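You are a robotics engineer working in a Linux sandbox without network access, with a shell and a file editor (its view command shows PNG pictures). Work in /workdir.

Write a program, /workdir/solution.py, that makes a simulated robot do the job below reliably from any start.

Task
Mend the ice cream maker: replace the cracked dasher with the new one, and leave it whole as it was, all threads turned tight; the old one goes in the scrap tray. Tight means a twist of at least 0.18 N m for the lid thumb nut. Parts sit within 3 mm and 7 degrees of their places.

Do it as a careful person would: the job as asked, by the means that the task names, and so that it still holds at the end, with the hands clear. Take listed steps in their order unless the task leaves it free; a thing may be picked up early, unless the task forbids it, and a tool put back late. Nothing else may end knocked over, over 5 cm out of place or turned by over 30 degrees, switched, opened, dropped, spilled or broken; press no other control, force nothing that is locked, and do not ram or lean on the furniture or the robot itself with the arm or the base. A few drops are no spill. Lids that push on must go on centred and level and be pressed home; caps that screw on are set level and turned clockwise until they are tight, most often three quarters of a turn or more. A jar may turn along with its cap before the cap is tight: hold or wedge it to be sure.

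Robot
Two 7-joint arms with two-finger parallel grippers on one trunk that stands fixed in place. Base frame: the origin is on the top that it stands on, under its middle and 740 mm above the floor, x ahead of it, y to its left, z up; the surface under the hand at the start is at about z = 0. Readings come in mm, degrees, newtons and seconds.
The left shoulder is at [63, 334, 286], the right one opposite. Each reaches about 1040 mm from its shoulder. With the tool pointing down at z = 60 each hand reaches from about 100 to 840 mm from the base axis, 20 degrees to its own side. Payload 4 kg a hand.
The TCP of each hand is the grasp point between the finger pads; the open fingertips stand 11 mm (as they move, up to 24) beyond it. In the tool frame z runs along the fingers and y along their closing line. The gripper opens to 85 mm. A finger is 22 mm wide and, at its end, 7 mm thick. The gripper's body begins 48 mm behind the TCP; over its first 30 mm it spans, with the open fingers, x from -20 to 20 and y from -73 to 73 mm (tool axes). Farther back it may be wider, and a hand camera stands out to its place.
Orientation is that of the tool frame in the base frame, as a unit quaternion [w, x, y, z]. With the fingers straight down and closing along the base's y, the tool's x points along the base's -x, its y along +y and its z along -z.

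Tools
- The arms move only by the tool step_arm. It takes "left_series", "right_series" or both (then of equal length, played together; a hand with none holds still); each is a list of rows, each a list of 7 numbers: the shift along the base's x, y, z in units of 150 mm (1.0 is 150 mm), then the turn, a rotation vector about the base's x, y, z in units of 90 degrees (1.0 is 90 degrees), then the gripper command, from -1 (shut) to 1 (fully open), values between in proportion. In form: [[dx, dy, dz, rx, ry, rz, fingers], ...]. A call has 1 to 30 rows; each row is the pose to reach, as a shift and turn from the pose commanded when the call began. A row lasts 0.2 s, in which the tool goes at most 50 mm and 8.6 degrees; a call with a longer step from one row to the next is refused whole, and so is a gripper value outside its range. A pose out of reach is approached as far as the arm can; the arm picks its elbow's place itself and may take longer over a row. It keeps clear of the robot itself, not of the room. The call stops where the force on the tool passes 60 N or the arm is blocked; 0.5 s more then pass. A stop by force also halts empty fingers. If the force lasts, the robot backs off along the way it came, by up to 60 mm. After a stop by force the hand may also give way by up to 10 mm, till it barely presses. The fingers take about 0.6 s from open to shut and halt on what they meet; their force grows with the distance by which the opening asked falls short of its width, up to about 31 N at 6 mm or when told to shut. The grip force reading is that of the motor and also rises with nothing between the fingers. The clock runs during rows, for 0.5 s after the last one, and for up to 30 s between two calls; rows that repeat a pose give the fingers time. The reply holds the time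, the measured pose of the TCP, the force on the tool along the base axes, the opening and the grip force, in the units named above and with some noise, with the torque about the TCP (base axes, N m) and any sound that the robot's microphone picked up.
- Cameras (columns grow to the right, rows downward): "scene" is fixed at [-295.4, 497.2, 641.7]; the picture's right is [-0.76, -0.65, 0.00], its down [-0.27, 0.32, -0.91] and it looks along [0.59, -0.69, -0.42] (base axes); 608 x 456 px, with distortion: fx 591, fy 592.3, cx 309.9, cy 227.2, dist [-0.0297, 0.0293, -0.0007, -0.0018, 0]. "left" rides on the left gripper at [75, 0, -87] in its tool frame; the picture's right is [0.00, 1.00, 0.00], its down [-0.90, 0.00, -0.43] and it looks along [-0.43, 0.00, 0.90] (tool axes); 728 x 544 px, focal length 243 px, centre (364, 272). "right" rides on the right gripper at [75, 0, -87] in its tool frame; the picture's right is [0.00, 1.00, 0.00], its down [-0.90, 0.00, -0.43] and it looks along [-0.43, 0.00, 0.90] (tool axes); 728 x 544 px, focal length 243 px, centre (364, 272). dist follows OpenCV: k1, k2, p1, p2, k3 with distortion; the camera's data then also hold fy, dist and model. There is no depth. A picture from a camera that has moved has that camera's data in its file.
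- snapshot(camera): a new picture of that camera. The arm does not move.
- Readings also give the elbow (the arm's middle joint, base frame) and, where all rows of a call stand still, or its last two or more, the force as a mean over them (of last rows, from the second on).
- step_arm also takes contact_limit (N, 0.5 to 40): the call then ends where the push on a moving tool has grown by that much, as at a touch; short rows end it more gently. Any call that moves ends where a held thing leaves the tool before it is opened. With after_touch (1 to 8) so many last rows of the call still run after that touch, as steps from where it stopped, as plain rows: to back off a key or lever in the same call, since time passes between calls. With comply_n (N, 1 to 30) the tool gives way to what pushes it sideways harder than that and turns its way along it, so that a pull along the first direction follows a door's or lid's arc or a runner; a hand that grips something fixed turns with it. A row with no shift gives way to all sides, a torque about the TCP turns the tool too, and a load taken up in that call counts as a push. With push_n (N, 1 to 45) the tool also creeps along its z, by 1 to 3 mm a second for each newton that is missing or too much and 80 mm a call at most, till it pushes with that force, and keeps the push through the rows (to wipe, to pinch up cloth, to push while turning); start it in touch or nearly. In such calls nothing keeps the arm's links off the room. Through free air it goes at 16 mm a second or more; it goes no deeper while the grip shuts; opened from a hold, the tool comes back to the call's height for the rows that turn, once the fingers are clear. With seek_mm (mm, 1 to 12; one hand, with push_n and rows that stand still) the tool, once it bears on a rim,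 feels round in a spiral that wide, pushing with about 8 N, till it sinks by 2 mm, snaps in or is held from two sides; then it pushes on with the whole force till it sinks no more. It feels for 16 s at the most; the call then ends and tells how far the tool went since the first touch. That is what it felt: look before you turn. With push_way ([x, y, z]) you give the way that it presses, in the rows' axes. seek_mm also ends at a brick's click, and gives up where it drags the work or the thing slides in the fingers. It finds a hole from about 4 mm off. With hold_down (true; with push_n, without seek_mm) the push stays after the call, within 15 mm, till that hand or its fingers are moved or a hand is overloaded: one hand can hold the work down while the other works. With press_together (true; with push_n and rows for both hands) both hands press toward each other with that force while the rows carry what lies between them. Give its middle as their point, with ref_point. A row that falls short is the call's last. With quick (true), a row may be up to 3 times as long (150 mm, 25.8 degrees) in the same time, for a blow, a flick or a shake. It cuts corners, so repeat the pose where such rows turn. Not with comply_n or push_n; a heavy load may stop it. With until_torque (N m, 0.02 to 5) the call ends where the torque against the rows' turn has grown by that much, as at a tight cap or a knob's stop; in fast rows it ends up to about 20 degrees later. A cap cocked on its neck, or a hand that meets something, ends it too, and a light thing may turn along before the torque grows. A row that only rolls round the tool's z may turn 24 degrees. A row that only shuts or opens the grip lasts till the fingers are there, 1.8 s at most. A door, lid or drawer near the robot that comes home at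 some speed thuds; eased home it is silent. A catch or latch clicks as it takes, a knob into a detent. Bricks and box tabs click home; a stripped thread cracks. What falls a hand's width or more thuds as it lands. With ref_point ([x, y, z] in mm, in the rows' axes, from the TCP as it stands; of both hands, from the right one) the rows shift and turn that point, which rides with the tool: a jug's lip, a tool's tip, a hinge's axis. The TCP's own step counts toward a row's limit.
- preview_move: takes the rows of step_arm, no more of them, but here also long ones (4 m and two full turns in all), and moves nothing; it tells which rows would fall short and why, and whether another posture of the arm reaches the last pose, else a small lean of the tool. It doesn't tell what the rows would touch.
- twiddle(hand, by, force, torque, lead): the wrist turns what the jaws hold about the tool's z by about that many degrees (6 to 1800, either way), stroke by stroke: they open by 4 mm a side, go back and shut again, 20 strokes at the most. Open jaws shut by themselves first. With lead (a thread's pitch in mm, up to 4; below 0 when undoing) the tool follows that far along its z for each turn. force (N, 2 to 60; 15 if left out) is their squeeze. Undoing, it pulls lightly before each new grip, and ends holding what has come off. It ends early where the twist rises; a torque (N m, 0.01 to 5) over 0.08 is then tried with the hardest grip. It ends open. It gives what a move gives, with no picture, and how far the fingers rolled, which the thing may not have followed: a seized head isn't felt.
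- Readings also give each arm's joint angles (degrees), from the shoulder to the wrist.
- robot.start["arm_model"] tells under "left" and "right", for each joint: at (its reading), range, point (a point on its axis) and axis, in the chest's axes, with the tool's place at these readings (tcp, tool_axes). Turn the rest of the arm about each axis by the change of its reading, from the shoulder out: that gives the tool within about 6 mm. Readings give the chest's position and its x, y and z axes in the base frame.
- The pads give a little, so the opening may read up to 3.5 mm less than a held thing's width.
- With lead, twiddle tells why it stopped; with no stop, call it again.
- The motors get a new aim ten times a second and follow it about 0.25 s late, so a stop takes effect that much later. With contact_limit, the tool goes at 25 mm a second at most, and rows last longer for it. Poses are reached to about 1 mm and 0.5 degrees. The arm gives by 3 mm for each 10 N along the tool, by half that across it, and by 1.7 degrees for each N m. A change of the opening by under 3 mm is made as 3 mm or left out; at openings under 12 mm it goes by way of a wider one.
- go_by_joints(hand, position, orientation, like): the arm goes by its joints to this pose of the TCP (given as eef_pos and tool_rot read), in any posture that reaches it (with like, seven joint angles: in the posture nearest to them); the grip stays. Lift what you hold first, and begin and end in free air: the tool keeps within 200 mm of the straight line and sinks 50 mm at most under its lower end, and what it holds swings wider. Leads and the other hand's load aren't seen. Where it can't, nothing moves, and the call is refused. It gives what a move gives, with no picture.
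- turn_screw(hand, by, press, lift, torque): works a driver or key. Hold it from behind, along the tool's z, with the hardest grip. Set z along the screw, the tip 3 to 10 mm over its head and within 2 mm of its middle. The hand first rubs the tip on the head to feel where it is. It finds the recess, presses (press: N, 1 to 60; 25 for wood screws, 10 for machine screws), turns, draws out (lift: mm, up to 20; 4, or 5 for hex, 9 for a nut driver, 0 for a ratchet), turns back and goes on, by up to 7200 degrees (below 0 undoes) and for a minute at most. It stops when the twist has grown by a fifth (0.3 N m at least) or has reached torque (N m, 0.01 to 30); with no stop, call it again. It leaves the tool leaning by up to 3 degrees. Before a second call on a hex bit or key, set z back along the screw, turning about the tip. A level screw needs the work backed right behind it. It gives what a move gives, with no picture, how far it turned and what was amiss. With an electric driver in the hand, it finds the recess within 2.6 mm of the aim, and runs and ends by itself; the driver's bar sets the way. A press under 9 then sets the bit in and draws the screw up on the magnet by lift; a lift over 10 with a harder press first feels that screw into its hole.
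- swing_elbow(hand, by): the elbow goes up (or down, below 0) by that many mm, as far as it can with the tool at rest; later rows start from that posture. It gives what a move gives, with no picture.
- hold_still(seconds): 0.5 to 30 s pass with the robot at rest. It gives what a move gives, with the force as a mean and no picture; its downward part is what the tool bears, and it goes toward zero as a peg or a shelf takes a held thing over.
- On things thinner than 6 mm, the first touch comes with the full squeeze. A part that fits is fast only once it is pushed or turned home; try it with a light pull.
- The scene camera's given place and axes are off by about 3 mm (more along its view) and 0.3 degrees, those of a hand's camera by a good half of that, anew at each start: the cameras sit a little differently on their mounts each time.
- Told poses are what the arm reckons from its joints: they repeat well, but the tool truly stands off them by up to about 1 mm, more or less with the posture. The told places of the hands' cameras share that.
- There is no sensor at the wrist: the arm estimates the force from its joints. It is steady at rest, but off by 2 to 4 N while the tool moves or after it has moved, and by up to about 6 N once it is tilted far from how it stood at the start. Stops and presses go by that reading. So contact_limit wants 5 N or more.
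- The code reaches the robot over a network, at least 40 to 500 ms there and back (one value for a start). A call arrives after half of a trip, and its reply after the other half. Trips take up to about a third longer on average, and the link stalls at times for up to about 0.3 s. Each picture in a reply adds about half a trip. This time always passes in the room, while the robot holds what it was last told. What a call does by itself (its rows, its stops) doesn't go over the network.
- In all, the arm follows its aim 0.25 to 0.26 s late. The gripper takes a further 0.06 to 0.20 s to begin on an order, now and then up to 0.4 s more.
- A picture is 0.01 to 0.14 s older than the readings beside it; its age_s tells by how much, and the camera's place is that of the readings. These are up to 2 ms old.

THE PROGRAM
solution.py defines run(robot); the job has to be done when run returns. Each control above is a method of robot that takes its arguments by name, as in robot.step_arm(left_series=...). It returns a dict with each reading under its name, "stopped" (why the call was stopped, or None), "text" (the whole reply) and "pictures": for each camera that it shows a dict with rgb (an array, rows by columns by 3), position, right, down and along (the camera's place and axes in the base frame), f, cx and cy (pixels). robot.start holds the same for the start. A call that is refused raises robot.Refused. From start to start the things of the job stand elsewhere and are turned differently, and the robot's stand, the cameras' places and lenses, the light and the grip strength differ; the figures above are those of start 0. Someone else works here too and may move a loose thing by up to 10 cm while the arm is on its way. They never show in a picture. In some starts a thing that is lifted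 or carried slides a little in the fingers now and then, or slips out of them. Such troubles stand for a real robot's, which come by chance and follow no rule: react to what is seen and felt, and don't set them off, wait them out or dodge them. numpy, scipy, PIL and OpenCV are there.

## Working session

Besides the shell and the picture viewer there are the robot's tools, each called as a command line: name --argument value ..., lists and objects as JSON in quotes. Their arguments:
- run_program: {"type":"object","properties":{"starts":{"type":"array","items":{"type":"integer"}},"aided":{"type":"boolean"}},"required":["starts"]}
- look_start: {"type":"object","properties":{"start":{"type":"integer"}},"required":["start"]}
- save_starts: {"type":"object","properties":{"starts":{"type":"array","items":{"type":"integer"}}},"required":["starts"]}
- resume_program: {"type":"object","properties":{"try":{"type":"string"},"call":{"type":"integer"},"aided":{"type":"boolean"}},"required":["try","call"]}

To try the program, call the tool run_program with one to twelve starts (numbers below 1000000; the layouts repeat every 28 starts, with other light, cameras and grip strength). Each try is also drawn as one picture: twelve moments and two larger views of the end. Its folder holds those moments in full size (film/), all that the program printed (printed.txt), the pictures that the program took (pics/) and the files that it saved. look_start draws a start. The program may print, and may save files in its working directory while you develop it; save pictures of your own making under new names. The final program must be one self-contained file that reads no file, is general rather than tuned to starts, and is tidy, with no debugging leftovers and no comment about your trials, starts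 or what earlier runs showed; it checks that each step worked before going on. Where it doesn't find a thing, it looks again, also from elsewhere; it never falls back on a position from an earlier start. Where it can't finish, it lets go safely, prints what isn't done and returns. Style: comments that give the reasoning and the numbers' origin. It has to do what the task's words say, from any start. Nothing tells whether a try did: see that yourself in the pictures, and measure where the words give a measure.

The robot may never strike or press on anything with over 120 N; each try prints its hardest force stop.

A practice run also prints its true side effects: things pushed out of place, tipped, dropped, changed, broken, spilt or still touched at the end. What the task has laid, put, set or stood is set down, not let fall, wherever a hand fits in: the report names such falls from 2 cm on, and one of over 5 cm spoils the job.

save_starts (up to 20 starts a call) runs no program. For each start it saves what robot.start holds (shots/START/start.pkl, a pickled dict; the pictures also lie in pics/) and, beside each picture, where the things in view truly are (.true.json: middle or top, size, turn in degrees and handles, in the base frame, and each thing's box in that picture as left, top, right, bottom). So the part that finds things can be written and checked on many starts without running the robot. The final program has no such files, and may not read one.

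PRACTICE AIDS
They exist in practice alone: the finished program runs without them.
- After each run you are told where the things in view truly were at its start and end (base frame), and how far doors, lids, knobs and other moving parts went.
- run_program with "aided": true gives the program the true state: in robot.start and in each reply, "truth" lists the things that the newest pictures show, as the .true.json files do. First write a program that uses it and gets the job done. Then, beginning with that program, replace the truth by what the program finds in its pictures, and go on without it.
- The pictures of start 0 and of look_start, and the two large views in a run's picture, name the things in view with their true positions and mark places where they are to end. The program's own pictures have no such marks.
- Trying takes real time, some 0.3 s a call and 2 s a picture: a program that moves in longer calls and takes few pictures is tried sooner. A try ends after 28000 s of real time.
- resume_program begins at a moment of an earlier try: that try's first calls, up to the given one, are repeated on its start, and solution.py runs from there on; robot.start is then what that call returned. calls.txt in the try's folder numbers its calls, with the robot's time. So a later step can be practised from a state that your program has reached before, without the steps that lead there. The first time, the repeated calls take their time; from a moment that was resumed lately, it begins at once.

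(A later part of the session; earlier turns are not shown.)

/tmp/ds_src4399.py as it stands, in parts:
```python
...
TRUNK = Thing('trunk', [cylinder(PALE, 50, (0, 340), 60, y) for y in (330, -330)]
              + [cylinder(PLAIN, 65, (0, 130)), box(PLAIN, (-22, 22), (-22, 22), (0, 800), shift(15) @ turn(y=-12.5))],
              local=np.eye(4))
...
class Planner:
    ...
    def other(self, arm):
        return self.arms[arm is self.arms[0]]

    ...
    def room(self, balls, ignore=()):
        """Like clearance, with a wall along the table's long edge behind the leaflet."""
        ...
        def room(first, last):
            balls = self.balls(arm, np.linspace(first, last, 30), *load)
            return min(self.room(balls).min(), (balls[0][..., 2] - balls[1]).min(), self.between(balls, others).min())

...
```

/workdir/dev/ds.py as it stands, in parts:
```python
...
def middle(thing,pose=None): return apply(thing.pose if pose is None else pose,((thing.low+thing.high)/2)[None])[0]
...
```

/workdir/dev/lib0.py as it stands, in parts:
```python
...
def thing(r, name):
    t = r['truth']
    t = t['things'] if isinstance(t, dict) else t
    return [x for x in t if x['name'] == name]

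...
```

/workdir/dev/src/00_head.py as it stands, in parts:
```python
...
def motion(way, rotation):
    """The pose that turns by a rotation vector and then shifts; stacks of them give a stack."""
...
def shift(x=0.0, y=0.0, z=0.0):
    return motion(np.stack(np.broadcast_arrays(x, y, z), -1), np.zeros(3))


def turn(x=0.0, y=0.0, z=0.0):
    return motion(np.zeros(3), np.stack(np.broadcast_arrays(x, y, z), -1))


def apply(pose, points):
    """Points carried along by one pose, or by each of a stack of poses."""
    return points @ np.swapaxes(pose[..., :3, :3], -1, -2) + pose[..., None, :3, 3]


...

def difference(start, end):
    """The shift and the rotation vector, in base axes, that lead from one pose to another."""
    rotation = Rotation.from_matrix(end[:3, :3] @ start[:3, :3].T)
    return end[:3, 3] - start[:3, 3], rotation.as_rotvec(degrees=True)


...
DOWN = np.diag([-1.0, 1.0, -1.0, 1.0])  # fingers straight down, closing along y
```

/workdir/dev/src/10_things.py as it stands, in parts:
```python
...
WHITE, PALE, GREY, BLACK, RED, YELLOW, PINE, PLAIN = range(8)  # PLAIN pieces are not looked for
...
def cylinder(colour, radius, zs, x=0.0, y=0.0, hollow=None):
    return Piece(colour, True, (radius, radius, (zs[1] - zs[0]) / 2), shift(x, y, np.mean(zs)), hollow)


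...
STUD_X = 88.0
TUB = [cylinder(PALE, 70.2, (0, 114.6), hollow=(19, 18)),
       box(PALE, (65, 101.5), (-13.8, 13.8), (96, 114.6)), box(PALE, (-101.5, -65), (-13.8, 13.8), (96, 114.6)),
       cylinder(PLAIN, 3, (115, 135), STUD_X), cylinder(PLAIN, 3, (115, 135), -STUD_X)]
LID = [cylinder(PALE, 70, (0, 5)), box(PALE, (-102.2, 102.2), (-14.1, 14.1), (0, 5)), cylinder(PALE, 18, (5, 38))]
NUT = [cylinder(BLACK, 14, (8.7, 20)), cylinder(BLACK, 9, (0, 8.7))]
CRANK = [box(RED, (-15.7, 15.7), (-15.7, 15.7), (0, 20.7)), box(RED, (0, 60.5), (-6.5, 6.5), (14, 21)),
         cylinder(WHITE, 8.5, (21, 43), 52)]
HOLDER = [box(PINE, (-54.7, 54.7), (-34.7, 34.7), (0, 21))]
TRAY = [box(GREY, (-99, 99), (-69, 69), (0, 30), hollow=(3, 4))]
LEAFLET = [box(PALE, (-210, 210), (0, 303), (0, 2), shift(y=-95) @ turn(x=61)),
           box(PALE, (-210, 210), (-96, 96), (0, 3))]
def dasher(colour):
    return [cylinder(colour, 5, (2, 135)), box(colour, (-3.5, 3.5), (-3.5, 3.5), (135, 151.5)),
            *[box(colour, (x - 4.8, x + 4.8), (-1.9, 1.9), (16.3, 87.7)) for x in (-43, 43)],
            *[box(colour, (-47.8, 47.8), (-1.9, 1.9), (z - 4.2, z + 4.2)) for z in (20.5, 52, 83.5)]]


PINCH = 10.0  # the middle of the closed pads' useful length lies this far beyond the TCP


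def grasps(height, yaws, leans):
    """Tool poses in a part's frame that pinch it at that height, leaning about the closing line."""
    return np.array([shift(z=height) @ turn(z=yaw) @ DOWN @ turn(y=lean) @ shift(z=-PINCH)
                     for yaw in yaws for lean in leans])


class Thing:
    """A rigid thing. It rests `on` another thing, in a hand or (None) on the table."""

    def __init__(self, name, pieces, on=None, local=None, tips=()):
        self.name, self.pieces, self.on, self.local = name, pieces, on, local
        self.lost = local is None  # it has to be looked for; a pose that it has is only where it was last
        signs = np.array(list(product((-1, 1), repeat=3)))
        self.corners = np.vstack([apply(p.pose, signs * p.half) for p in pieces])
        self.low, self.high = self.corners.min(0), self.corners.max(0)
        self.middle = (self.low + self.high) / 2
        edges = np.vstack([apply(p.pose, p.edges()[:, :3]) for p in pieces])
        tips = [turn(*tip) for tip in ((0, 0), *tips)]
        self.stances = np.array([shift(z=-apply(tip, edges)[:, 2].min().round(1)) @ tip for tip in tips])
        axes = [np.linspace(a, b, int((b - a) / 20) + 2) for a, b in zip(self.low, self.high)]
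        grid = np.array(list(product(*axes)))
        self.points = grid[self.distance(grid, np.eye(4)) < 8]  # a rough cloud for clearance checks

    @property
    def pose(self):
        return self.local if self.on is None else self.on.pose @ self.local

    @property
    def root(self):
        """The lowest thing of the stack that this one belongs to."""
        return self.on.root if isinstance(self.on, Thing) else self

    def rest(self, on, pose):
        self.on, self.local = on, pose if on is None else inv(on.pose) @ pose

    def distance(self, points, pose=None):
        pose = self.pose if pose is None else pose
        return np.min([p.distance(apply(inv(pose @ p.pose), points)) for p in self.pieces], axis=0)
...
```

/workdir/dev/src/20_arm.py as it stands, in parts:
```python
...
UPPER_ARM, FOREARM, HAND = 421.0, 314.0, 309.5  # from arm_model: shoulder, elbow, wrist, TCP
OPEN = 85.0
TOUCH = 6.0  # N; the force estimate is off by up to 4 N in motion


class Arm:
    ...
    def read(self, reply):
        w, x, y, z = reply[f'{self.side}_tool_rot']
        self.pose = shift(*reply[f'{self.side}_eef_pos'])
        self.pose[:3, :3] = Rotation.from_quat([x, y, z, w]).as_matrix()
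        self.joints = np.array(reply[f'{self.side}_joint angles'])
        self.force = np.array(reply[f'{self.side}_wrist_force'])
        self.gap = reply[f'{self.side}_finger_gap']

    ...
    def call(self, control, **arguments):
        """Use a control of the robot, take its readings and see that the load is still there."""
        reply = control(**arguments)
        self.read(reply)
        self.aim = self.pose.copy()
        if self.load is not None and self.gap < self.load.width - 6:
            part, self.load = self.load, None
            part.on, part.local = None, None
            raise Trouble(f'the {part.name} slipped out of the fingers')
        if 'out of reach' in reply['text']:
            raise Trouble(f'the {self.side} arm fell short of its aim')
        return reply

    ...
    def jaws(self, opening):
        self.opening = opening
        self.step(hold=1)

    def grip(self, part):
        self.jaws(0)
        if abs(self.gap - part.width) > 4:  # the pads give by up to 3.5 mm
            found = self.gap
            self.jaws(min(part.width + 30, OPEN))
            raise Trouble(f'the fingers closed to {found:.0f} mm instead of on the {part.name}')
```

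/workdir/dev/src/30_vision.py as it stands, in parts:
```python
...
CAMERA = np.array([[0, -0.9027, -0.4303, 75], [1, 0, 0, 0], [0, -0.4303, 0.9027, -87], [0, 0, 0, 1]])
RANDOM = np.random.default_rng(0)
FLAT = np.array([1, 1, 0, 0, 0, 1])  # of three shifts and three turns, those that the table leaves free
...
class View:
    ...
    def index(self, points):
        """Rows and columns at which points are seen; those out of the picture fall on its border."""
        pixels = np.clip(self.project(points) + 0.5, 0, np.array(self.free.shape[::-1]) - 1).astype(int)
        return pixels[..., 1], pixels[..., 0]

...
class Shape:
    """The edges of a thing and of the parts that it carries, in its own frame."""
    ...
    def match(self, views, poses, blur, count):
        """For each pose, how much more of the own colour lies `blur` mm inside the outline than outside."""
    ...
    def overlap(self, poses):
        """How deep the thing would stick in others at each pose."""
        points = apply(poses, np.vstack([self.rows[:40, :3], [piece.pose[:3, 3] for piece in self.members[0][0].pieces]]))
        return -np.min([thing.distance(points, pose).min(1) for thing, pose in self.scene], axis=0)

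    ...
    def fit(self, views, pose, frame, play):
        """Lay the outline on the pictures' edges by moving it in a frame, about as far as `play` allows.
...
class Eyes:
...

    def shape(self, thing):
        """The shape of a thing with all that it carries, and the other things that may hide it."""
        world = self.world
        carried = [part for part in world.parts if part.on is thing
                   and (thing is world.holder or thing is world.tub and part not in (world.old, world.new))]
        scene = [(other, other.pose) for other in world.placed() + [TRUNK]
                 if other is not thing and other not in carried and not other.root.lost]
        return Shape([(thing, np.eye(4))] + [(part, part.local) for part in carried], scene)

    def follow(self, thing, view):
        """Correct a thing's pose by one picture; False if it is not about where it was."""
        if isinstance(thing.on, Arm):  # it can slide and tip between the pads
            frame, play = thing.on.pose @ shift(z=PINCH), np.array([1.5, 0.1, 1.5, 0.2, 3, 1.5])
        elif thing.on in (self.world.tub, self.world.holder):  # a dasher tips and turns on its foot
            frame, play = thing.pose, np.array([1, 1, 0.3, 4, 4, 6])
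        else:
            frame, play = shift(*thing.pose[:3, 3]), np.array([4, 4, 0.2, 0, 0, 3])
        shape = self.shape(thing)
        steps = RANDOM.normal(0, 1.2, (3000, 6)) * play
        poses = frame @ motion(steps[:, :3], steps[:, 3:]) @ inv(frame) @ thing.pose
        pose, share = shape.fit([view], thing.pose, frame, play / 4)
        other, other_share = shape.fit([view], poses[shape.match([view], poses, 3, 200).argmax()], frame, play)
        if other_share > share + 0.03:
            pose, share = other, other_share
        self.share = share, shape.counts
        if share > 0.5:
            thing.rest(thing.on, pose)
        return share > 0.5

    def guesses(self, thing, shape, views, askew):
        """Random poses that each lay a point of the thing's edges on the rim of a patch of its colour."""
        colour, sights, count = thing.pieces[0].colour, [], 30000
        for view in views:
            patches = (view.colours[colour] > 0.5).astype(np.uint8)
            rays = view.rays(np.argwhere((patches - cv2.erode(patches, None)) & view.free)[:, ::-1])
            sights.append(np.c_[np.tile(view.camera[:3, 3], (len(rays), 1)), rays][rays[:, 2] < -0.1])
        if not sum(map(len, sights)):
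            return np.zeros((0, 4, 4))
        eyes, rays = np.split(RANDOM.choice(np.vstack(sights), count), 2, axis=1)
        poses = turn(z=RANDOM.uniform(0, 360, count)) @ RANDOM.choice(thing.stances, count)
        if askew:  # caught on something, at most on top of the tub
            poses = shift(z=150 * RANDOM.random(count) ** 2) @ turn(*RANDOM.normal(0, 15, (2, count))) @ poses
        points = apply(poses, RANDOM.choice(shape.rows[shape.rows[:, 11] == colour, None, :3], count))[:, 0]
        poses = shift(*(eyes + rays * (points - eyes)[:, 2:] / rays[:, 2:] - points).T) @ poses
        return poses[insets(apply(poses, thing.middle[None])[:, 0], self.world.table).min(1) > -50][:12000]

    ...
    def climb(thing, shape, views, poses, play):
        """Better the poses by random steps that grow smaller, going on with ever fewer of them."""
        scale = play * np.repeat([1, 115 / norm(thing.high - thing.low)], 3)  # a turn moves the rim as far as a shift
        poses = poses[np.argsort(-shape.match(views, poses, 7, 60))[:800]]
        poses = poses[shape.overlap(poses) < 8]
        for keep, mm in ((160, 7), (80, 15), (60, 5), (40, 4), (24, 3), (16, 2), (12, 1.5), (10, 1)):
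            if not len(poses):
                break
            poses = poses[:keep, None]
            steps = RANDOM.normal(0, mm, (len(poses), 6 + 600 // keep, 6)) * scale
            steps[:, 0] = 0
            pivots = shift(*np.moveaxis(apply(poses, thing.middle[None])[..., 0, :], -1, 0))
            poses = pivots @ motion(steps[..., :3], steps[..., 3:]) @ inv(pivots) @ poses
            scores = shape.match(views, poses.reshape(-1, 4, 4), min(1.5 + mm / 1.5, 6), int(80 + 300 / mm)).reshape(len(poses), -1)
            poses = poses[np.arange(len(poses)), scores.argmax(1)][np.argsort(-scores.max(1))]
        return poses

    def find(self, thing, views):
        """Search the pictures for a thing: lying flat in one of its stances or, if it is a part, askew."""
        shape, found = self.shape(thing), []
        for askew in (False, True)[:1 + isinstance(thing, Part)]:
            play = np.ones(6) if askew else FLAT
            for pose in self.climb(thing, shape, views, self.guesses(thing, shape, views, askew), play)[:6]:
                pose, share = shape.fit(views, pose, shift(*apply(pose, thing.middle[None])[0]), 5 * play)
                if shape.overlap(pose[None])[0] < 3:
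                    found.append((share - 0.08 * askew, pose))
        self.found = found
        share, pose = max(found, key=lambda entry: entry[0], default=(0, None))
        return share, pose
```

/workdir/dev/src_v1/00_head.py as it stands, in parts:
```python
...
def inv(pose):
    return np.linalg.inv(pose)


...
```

```bash
cd /workdir; grep -A42 'screw the first' runs/019_start5/log.txt | tail -32 | cut -c1-130,165-300 | sed 's/<step2//;s/<screw_on//'; grep -h -i 'rolled' runs/01[0-4]*/printed.txt | cut -c1-420 | sort | uniq | head -5; grep -h holds runs/019_start5/log.txt | head -6 | cut -c1-130
```

```text
182 388.8 r travel<go<bring [190.  -29.3 169. ] [  -0.3    0.  -105.1] f [1.6 1.1 0.4] tz 0.13 gap 27.6 q [ 63  14  -4 120   1  47
183 391.5 r swing<travel<go [ 264.8 -238.9  284.8] [  -0.2    0.1 -149.4] f [ 2.7 -0.8  1.2] tz 0.06 gap 27.6 q [ 23 -10  -1 120  
184 393.3 r swing<travel<go [ 264.7 -239.9  204.4] [  -0.1   -0.1 -149.3] f [2.  0.7 0.4] tz 0.14 gap 27.6 q [ 22  -3  -1 131   0 
185 LOOK look017.png right look<bring<insert
   truth - believed first thumb nut [0.3 0.5 0.6] [0. 0. 0.] tilt 0
   truth - believed tub [0. 0. 0.] [0. 0. 0.] tilt 0
186 394.5 r move<insert [ 265.  -239.8  204.8] [  -0.1   -0.1 -149.3] f [2.  0.7 0.5] tz 0.14 gap 27.6 q [ 22  -3  -1 131
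187 395.4 r move<insert [ 265.6 -240.   168.9] [  -0.2    0.1 -149.3] f [ 3.2 -0.1  2.9] tz 0.14 gap 27.6 q [ 22   1  -1 
188 398.4 r feel<insert [ 265.  -240.4  152.5] [  -0.1   -0.1 -149.3] f [2.6 1.9 1.7] tz 0.09 gap 27.6 q [ 22   4  -1 137
189 401.9 r roll<wind [ 265.  -240.3  151.9] [-0.1  0.  43.6] f [ 0.7 -3.3  0.7] tz 0.07 gap 27.6 q [  98   10   85  139 
190 403.6 r jaws<wind [ 265.  -240.3  151.9] [ 0.   0.1 43.4] f [ 2.3  0.9 -0.5] tz 0.06 gap 40.1 q [  98   10   85  139 
191 409.4 r roll<wind [ 265.6 -240.   152.2] [-0.1 -0.2  3.8] f [2.3 1.6 1. ] tz 0.06 gap 40.1 q [-44  21 -82 136  31  45
192 410.9 r jaws<grip<wind [ 265.6 -240.4  152.2] [-0.2 -0.2  3.7] f [ 2.4 -1.   1.7] tz 0.08 gap 27.2 q [-44  21 -82 136  31  45 
193 416.7 r roll<wind [ 265.3 -239.9  151.2] [-0.2 -0.2 43.5] f [ 2.4 -0.9  3.1] tz 0.33 gap 27.2 q [  91    6   74  139 
194 418.0 r jaws<wind [ 265.3 -239.9  151.2] [-0.2 -0.2 43.6] f [2.8 0.3 2.6] tz 0.34 gap 40.1 q [  90    6   73  139   -
195 423.8 r roll<wind [ 265.6 -239.1  150.4] [-0.2 -0.1  3.9] f [2.3 1.7 2.3] tz 0.03 gap 40.1 q [-43  22 -82 136  32  46
196 425.3 r jaws<grip<wind [ 265.8 -240.3  151.8] [-0.3 -0.1  3.7] f [ 1.5 -1.4  4.2] tz -0.02 gap 27.9 q [-43  22 -83 136  32  46
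197 431.2 r roll<wind [ 265.7 -239.8  150.7] [-0.1 -0.3 43.8] f [1.8 0.3 5.1] tz 0.07 gap 27.9 q [  89    5   72  139   -
198 432.9 r jaws<wind [ 265.7 -239.8  150.6] [-0.1 -0.3 43.8] f [3.4 1.2 0.5] tz 0.05 gap 40.5 q [  89    5   72  139   -
199 436.6 r roll<wind [ 265.6 -239.9  150.5] [  -0.3   -0.  -133.1] f [4.6 1.2 2.7] tz 0.14 gap 40.5 q [-13   6 -39 136  
200 438.1 r jaws<grip<wind [ 265.8 -239.9  150.6] [  -0.3   -0.  -133.3] f [4.4 0.8 2.3] tz 0.2 gap 27.6 q [-13   6 -39 136   6  3
201 441.9 r roll<wind [ 264.4 -240.7  149.9] [-0.1  0.1 43.5] f [ 3.  -4.1  1. ] tz 0.16 gap 27.6 q [  63    4   42  139 
202 467.0 r screw_on<attempt [ 265.1 -240.4  149.4] [  0.1   0.3 175.5] f [3.4 2.5 1.6] tz 0.22 gap 40.9 q [ 44   3  22 138 strokes: 3 stopped: the twist at the wrist rose to the torque asked for
203 468.3 r jaws<release [ 265.1 -240.4  149.4] [  0.1   0.3 175.5] f [3.5 2.5 1.6] tz 0.22 gap 52.1 q [ 44   3  22 138  
204 469.8 r release [ 264.9 -240.9  209.9] [  0.1   0.5 175.6] f [ 4.6 -0.9  1.3] tz 0.22 gap 52.1 q [ 45  -5  20 1
==== screw the second thumb nut tight call 204
205 474.0 r swing<travel<go [460.  150.3  82.8] [   0.1   -0.1 -120.2] f [ 3.6 -0.2  2.7] tz 0.18 gap 52.1 q [50 54 -2 62  2 64  9
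206 475.5 r jaws<approach<take [460.2 150.2  83.2] [   0.1    0.1 -119.8] f [ 3.2 -1.1  3.6] tz 0.18 gap 84.7 q [49 54 -2 62  2 64
207 LOOK look018.png right look<approach<take
   truth - believed second thumb nut [0. 1. 0.] [0. 0. 0.] tilt 0
208 477.2 r move<approach<take [459.6 150.9  73.2] [   0.1    0.1 -119.8] f [2.1 0.8 3.4] tz 0.15 gap 52.1 q [50 55 -2 62  2 63  9
209 479.9 r feel<approach<take [459.9 151.4  27.9] [   0.1   -0.1 -119.8] f [1.8 2.8 2.9] tz 0.1 gap 52.1 q [50 59 -2 63  2 58  9]
turn tw right t=326.5 p [273.7 -89.4 149.1] cp [273.7 -89.4 149.1] e [  0.1  -0.1 -93.8] f [ 0.   1.2 -0.9] tq [-0.16  0.01 -0.02] gap 40.8 gf 0.0 q [ 26  18 -28 122  12  43  25] STOP ['fingers rolled: 92.0', 'strokes: 3', 'stopped: the twist at the wrist rose to the torque asked for']
 40  97.8 r holds<unscrew<take [ 265.1 -240.6  151.9] [-0.2 -0.1  3.8] f [-1.1 -2.3  2.7] tz 0.19 gap 26.8 q [-44  28 -89 136  38 
 41  99.3 r holds<unscrew<take [ 265.  -240.4  152.1] [-0.2 -0.2  3.6] f [ 2.1  2.7 -7.5] tz 0.14 gap 26.8 q [-44  28 -89 136  38 
 42 100.2 r holds<unscrew<take [ 265.  -240.6  151.8] [-0.1 -0.2  3.6] f [0.6 0.2 2.6] tz 0.15 gap 26.8 q [-44  28 -89 136  38  50
 47 116.2 r holds<unscrew<take [ 265.6 -240.2  152.8] [ 0.1 -0.3  3.3] f [ 4.8 -0.2  1.8] tz 0.26 gap 27.6 q [-45  27 -89 136  37 
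 48 117.6 r holds<unscrew<take [ 265.7 -240.3  155.9] [ 0.2 -0.2  3.3] f [3.2 0.8 0.8] tz 0.22 gap 27.6 q [-46  28 -90 136  37  50
 49 118.5 r holds<unscrew<take [ 265.7 -240.5  152.5] [ 0.1 -0.2  3.3] f [2.7 0.6 1.4] tz 0.1 gap 27.6 q [-45  28 -89 136  37  50 
```

```bash
cd /workdir/dev; cp -r src src_v2; python3 - <<'E'
s=open('src/00_head.py').read()
s=s.replace('''def difference(''','''def tilt_between(one, other):
    """How far one pose is tipped against another, whatever their yaws."""
    return np.degrees(np.arccos(np.clip(one[2, :3] @ other[2, :3], -1, 1)))


def difference(''')
open('src/00_head.py','w').write(s)

s=open('src/10_things.py').read()
s=s.replace("TUB = [cylinder(PALE, 70.2, (0, 114.6), hollow=(19, 18)),","TUB = [cylinder(PALE, 70.2, (0, 114.6), hollow=(19, 18)), cylinder(PLAIN, 52, (17, 114), hollow=(1, 1)),")
a=s.index('PINCH = ')
s=s[:a]+'''PINCH = 10.0  # the middle of the closed pads' useful length lies this far beyond the TCP


class Grasp:
    """The ways to pinch a part at a point where it is `width` thick, as tool poses in its frame.

    The closing line lies level in the part at one of the yaws; the hand may lean any way about it.
    """

    def __init__(self, point, width, yaws, cost=0.0):
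        self.point, self.width, self.cost = point, width, cost
        yaw, lean = np.array(list(product(yaws, range(0, 360, 10)))).T
        self.tools = shift(*point) @ turn(z=yaw) @ DOWN @ turn(y=lean) @ shift(z=-PINCH)


class Thing:
    """A rigid thing. It rests `on` another thing, in a hand or (None) freely in the room.

    tips: turns about x and y that give the stances in which it can lie on the table, handiest first.
    """

    def __init__(self, name, pieces, on=None, local=None, tips=((0, 0),)):
        self.name, self.pieces, self.on, self.local = name, pieces, on, local
        self.lost = local is None  # then it has to be looked for, and its pose is only where it was last
        self.corners = np.vstack([apply(p.pose, np.array(list(product((-1, 1), repeat=3))) * p.half) for p in pieces])
        self.low, self.high = self.corners.min(0), self.corners.max(0)
        self.middle = (self.low + self.high) / 2
        axes = [np.linspace(a, b, int((b - a) / 20) + 2) for a, b in zip(self.low, self.high)]
        grid = np.array(list(product(*axes)))
        self.points = grid[self.distance(grid, np.eye(4)) < 8]  # a rough cloud for clearance checks
        self.stances = np.array([shift(z=-apply(turn(*tip), self.corners)[:, 2].min()) @ turn(*tip) for tip in tips])

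    @property
    def pose(self):
        return self.local if self.on is None else self.on.pose @ self.local

    @property
    def root(self):
        """The thing that this one stands on, or else itself."""
        return self.on if isinstance(self.on, Thing) else self

    def rest(self, on, pose):
        self.on, self.local, self.lost = on, pose if on is None else inv(on.pose) @ pose, False

    def centre(self, poses):
        return apply(poses, self.middle[None])[..., 0, :]

    def distance(self, points, pose=None):
        pose = self.pose if pose is None else pose
        return np.min([p.distance(apply(inv(pose @ p.pose), points)) for p in self.pieces], axis=0)


class Part(Thing):
    """A thing that is handled.

    seat: its place in the tub's frame; entry: how high over the seat it can first meet the machine;
    lift: the way up from the seat into free air; lean: how far the hand may lean to fit it;
    nudges: offsets to feel round with when it does not go in at once.
    """

    def __init__(self, name, pieces, on, seat, grasps, entry, lift, lean, nudges=(), tips=((0, 0),)):
        super().__init__(name, pieces, on, seat, tips)
        self.seat, self.grasps, self.entry, self.lift, self.lean = seat, grasps, entry, lift, lean
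        self.nudges = [np.eye(4), *nudges]
        self.width = grasps[0].width  # where it is being held
        self.origin = on, seat  # where it was taken from
        self.fell_from = None


def ring(radius, count):
    return [shift(radius * np.cos(a), radius * np.sin(a)) for a in np.linspace(0, 2 * np.pi, count, endpoint=False)]


def twists(*angles):
    return [turn(z=sign * angle) for angle in angles for sign in (1, -1)]


class World:
    """What is known of the things on the table."""

    def __init__(self):
        self.tub, self.holder = Thing('tub', TUB), Thing('dasher holder', HOLDER)
        self.tray, self.leaflet = Thing('scrap tray', TRAY), Thing('leaflet', LEAFLET)
        # The nudges are about as wide as each fit's play: 1.2 mm and 6 degrees for the crank's
        # square hole, 0.7 mm for a nut, 1 mm and 0.7 degrees for the lid, 3 mm for the dasher.
        self.crank = Part('crank', CRANK, self.tub, shift(z=153),
                          [Grasp((0, 0, 17), 32, (0, 180)), Grasp((52, 0, 35), 17, (0, 90, 180, 270), cost=4)],
                          entry=17, lift=60, lean=26, nudges=ring(1.6, 6) + twists(7) + ring(3.2, 12),
                          tips=[(0, 0), (0, -90), (0, 18), (0, -159), (90, 0), (-90, 0)])
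        self.nuts = [Part(name, NUT, self.tub, shift(x, 0, 121), [Grasp((0, 0, 18.5), 28, range(0, 360, 30))],
                          entry=14, lift=55, lean=14, nudges=ring(1.0, 6) + ring(2.0, 12),
                          tips=[(0, 0), (0, 90), (0, 180)])
                     for name, x in (('first thumb nut', STUD_X), ('second thumb nut', -STUD_X))]
        self.lid = Part('lid', LID, self.tub, shift(z=115), [Grasp((0, 0, 26), 36, (90, -90, 60, -60, 120, -120))],
                        entry=55, lift=100, lean=26, nudges=ring(1.4, 6) + twists(0.9, 1.8) + ring(2.8, 12))
        shaft = [Grasp((0, 0, 124), 10, (90, -90)), Grasp((0, 0, 124), 10, (60, -60, 120, -120), cost=3),
                 Grasp((0, 0, 108), 10, (90, -90), cost=3)]
        self.old, self.new = (Part(name, dasher(colour), self.tub, shift(z=18), shaft,
                                   entry=97, lift=135, lean=75, nudges=ring(4, 6) + ring(8, 10), tips=[(90, 0), (-90, 0)])
                              for name, colour in (('cracked dasher', YELLOW), ('new dasher', WHITE)))
        self.new.on, self.new.local = self.holder, shift(z=6)
        self.table = None  # the corners of its outline
        self.bases = [self.tub, self.holder, self.tray, self.leaflet]
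        self.dashers = [self.old, self.new]
        self.parts = [self.crank, *self.nuts, self.lid, *self.dashers]
        self.things = self.bases + self.parts

    def placed(self):
        """The things that have been seen somewhere."""
        return [thing for thing in self.things if thing.root.local is not None]

    def settle(self, thing, pose):
        """Note the pose at which a thing was found, and what it rests on there."""
        thing.rest(None, pose)
        if thing in self.parts:
            thing.fell_from = None
            off = inv(self.tub.pose @ thing.seat) @ pose
            in_tray = apply(inv(self.tray.pose) @ pose, thing.corners)
            if norm(off[:2, 3]) < 12 and -6 < off[2, 3] < thing.entry + 5 and tilt_between(off, np.eye(4)) < 25:
                thing.rest(self.tub, pose)
            elif thing is self.new and norm((pose - self.holder.pose)[:3, 3]) < 12 and pose[2, 2] > 0.9:
                thing.rest(self.holder, pose)
            elif thing is self.old and (np.abs(in_tray) < self.tray.high + 2).all():
                thing.rest(self.tray, pose)
'''
open('src/10_things.py','w').write(s)

s=open('src/20_arm.py').read()
s=s.replace('''            part.on, part.local = None, None
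''','''            part.on, part.local = part.origin
            part.lost, part.fell_from = True, self.pose[:3, 3]
''')
s=s.replace('''            self.jaws(min(part.width + 30, OPEN))
''','''            self.jaws(part.width + SPARE)
            part.lost = True
''')
s=s.replace("OPEN = 85.0\n","OPEN = 85.0\nSPARE = 24.0  # the fingers pass a part opened so much wider than it is\n")
open('src/20_arm.py','w').write(s)

s=open('src/30_vision.py').read()
a=s.index("    def shape(self"); b=s.index("    def guesses(self")
s=s[:a]+'''    def shape(self, thing):
        """The shape of a thing with the parts that show on it, among the things that may hide it."""
        world = self.world
        known = [other for other in world.things if not other.lost and other is not thing]
        carried = [part for part in known if part.on is thing and (thing is world.holder or part not in world.dashers)]
        scene = [(other, other.pose) for other in known + [TRUNK] if other not in carried and not other.root.lost]
        return Shape([(thing, np.eye(4))] + [(part, part.local) for part in carried], scene)

    def follow(self, thing, view):
        """Correct a thing's pose by one picture; False if it is not about where it was."""
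        if isinstance(thing.on, Arm):  # it can slide and tip between the pads
            frame, play = thing.on.pose @ shift(z=PINCH), np.array([1.5, 0.1, 1.5, 0.3, 3, 1.5])
        elif thing.on in (self.world.tub, self.world.holder):  # a dasher tips and turns on its foot
            frame, play = thing.pose, np.array([1, 1, 0.3, 3, 3, 5])
        else:
            frame, play = shift(*thing.pose[:3, 3]), np.array([4, 4, 0.2, 0, 0, 3])
        # Mostly nothing has moved: a wider search counts only where it fits clearly better.
        shape = self.shape(thing)
        pose, share = shape.fit([view], thing.pose, frame, play / 4)
        for spread in (1, 3):
            steps = RANDOM.normal(0, spread, (3000, 6)) * play
            poses = frame @ motion(steps[:, :3], steps[:, 3:]) @ inv(frame) @ thing.pose
            wider = shape.fit([view], poses[shape.match([view], poses, 3, 200).argmax()], frame, play)
            if wider[1] > share + 0.03:
                pose, share = wider
        self.share = share, shape.counts
        if share < ENOUGH[isinstance(thing, Part)]:
            return False
        thing.rest(thing.on, pose)
        return True

'''+s[b:]
s=s.replace("apply(poses, thing.middle[None])[:, 0]","thing.centre(poses)").replace("np.moveaxis(apply(poses, thing.middle[None])[..., 0, :], -1, 0)","np.moveaxis(thing.centre(poses), -1, 0)")
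a=s.index("    def find(self")
s=s[:a]+'''    def find(self, thing, views):
        """The pose at which the pictures show a thing, or None.

        It may be where it was, lie flat in one of its stances or, if it is a part, lie askew.
        The freer a guess is, the better it has to fit.
        """
        shape, is_part = self.shape(thing), isinstance(thing, Part)
        guesses = [] if thing.local is None else [(thing.pose, 0.3 * FLAT, 0.0)]
        for askew, play, handicap in [(False, FLAT, 0.02), (True, np.ones(6), 0.07)][:1 + is_part]:
            poses = self.climb(thing, shape, views, self.guesses(thing, shape, views, askew), play)
            guesses += [(pose, 5 * play, handicap) for pose in poses[:6]]
        best, most = None, ENOUGH[is_part] - 0.07
        self.found = []
        for guess, play, handicap in guesses:
            pose, share = shape.fit(views, guess, shift(*thing.centre(guess)), play)
            self.found.append((share - handicap, pose, shape.overlap(pose[None])[0], shape.counts))
            if share - handicap > most and shape.overlap(pose[None])[0] < 6:
                best, most = pose, share - handicap
        return best
'''
s=s.replace("RANDOM = np","ENOUGH = 0.45, 0.6  # the share of a large thing's and of a part's outline that must lie on edges\nRANDOM = np")
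open('src/30_vision.py','w').write(s)
E
```

```text
(no output)
```

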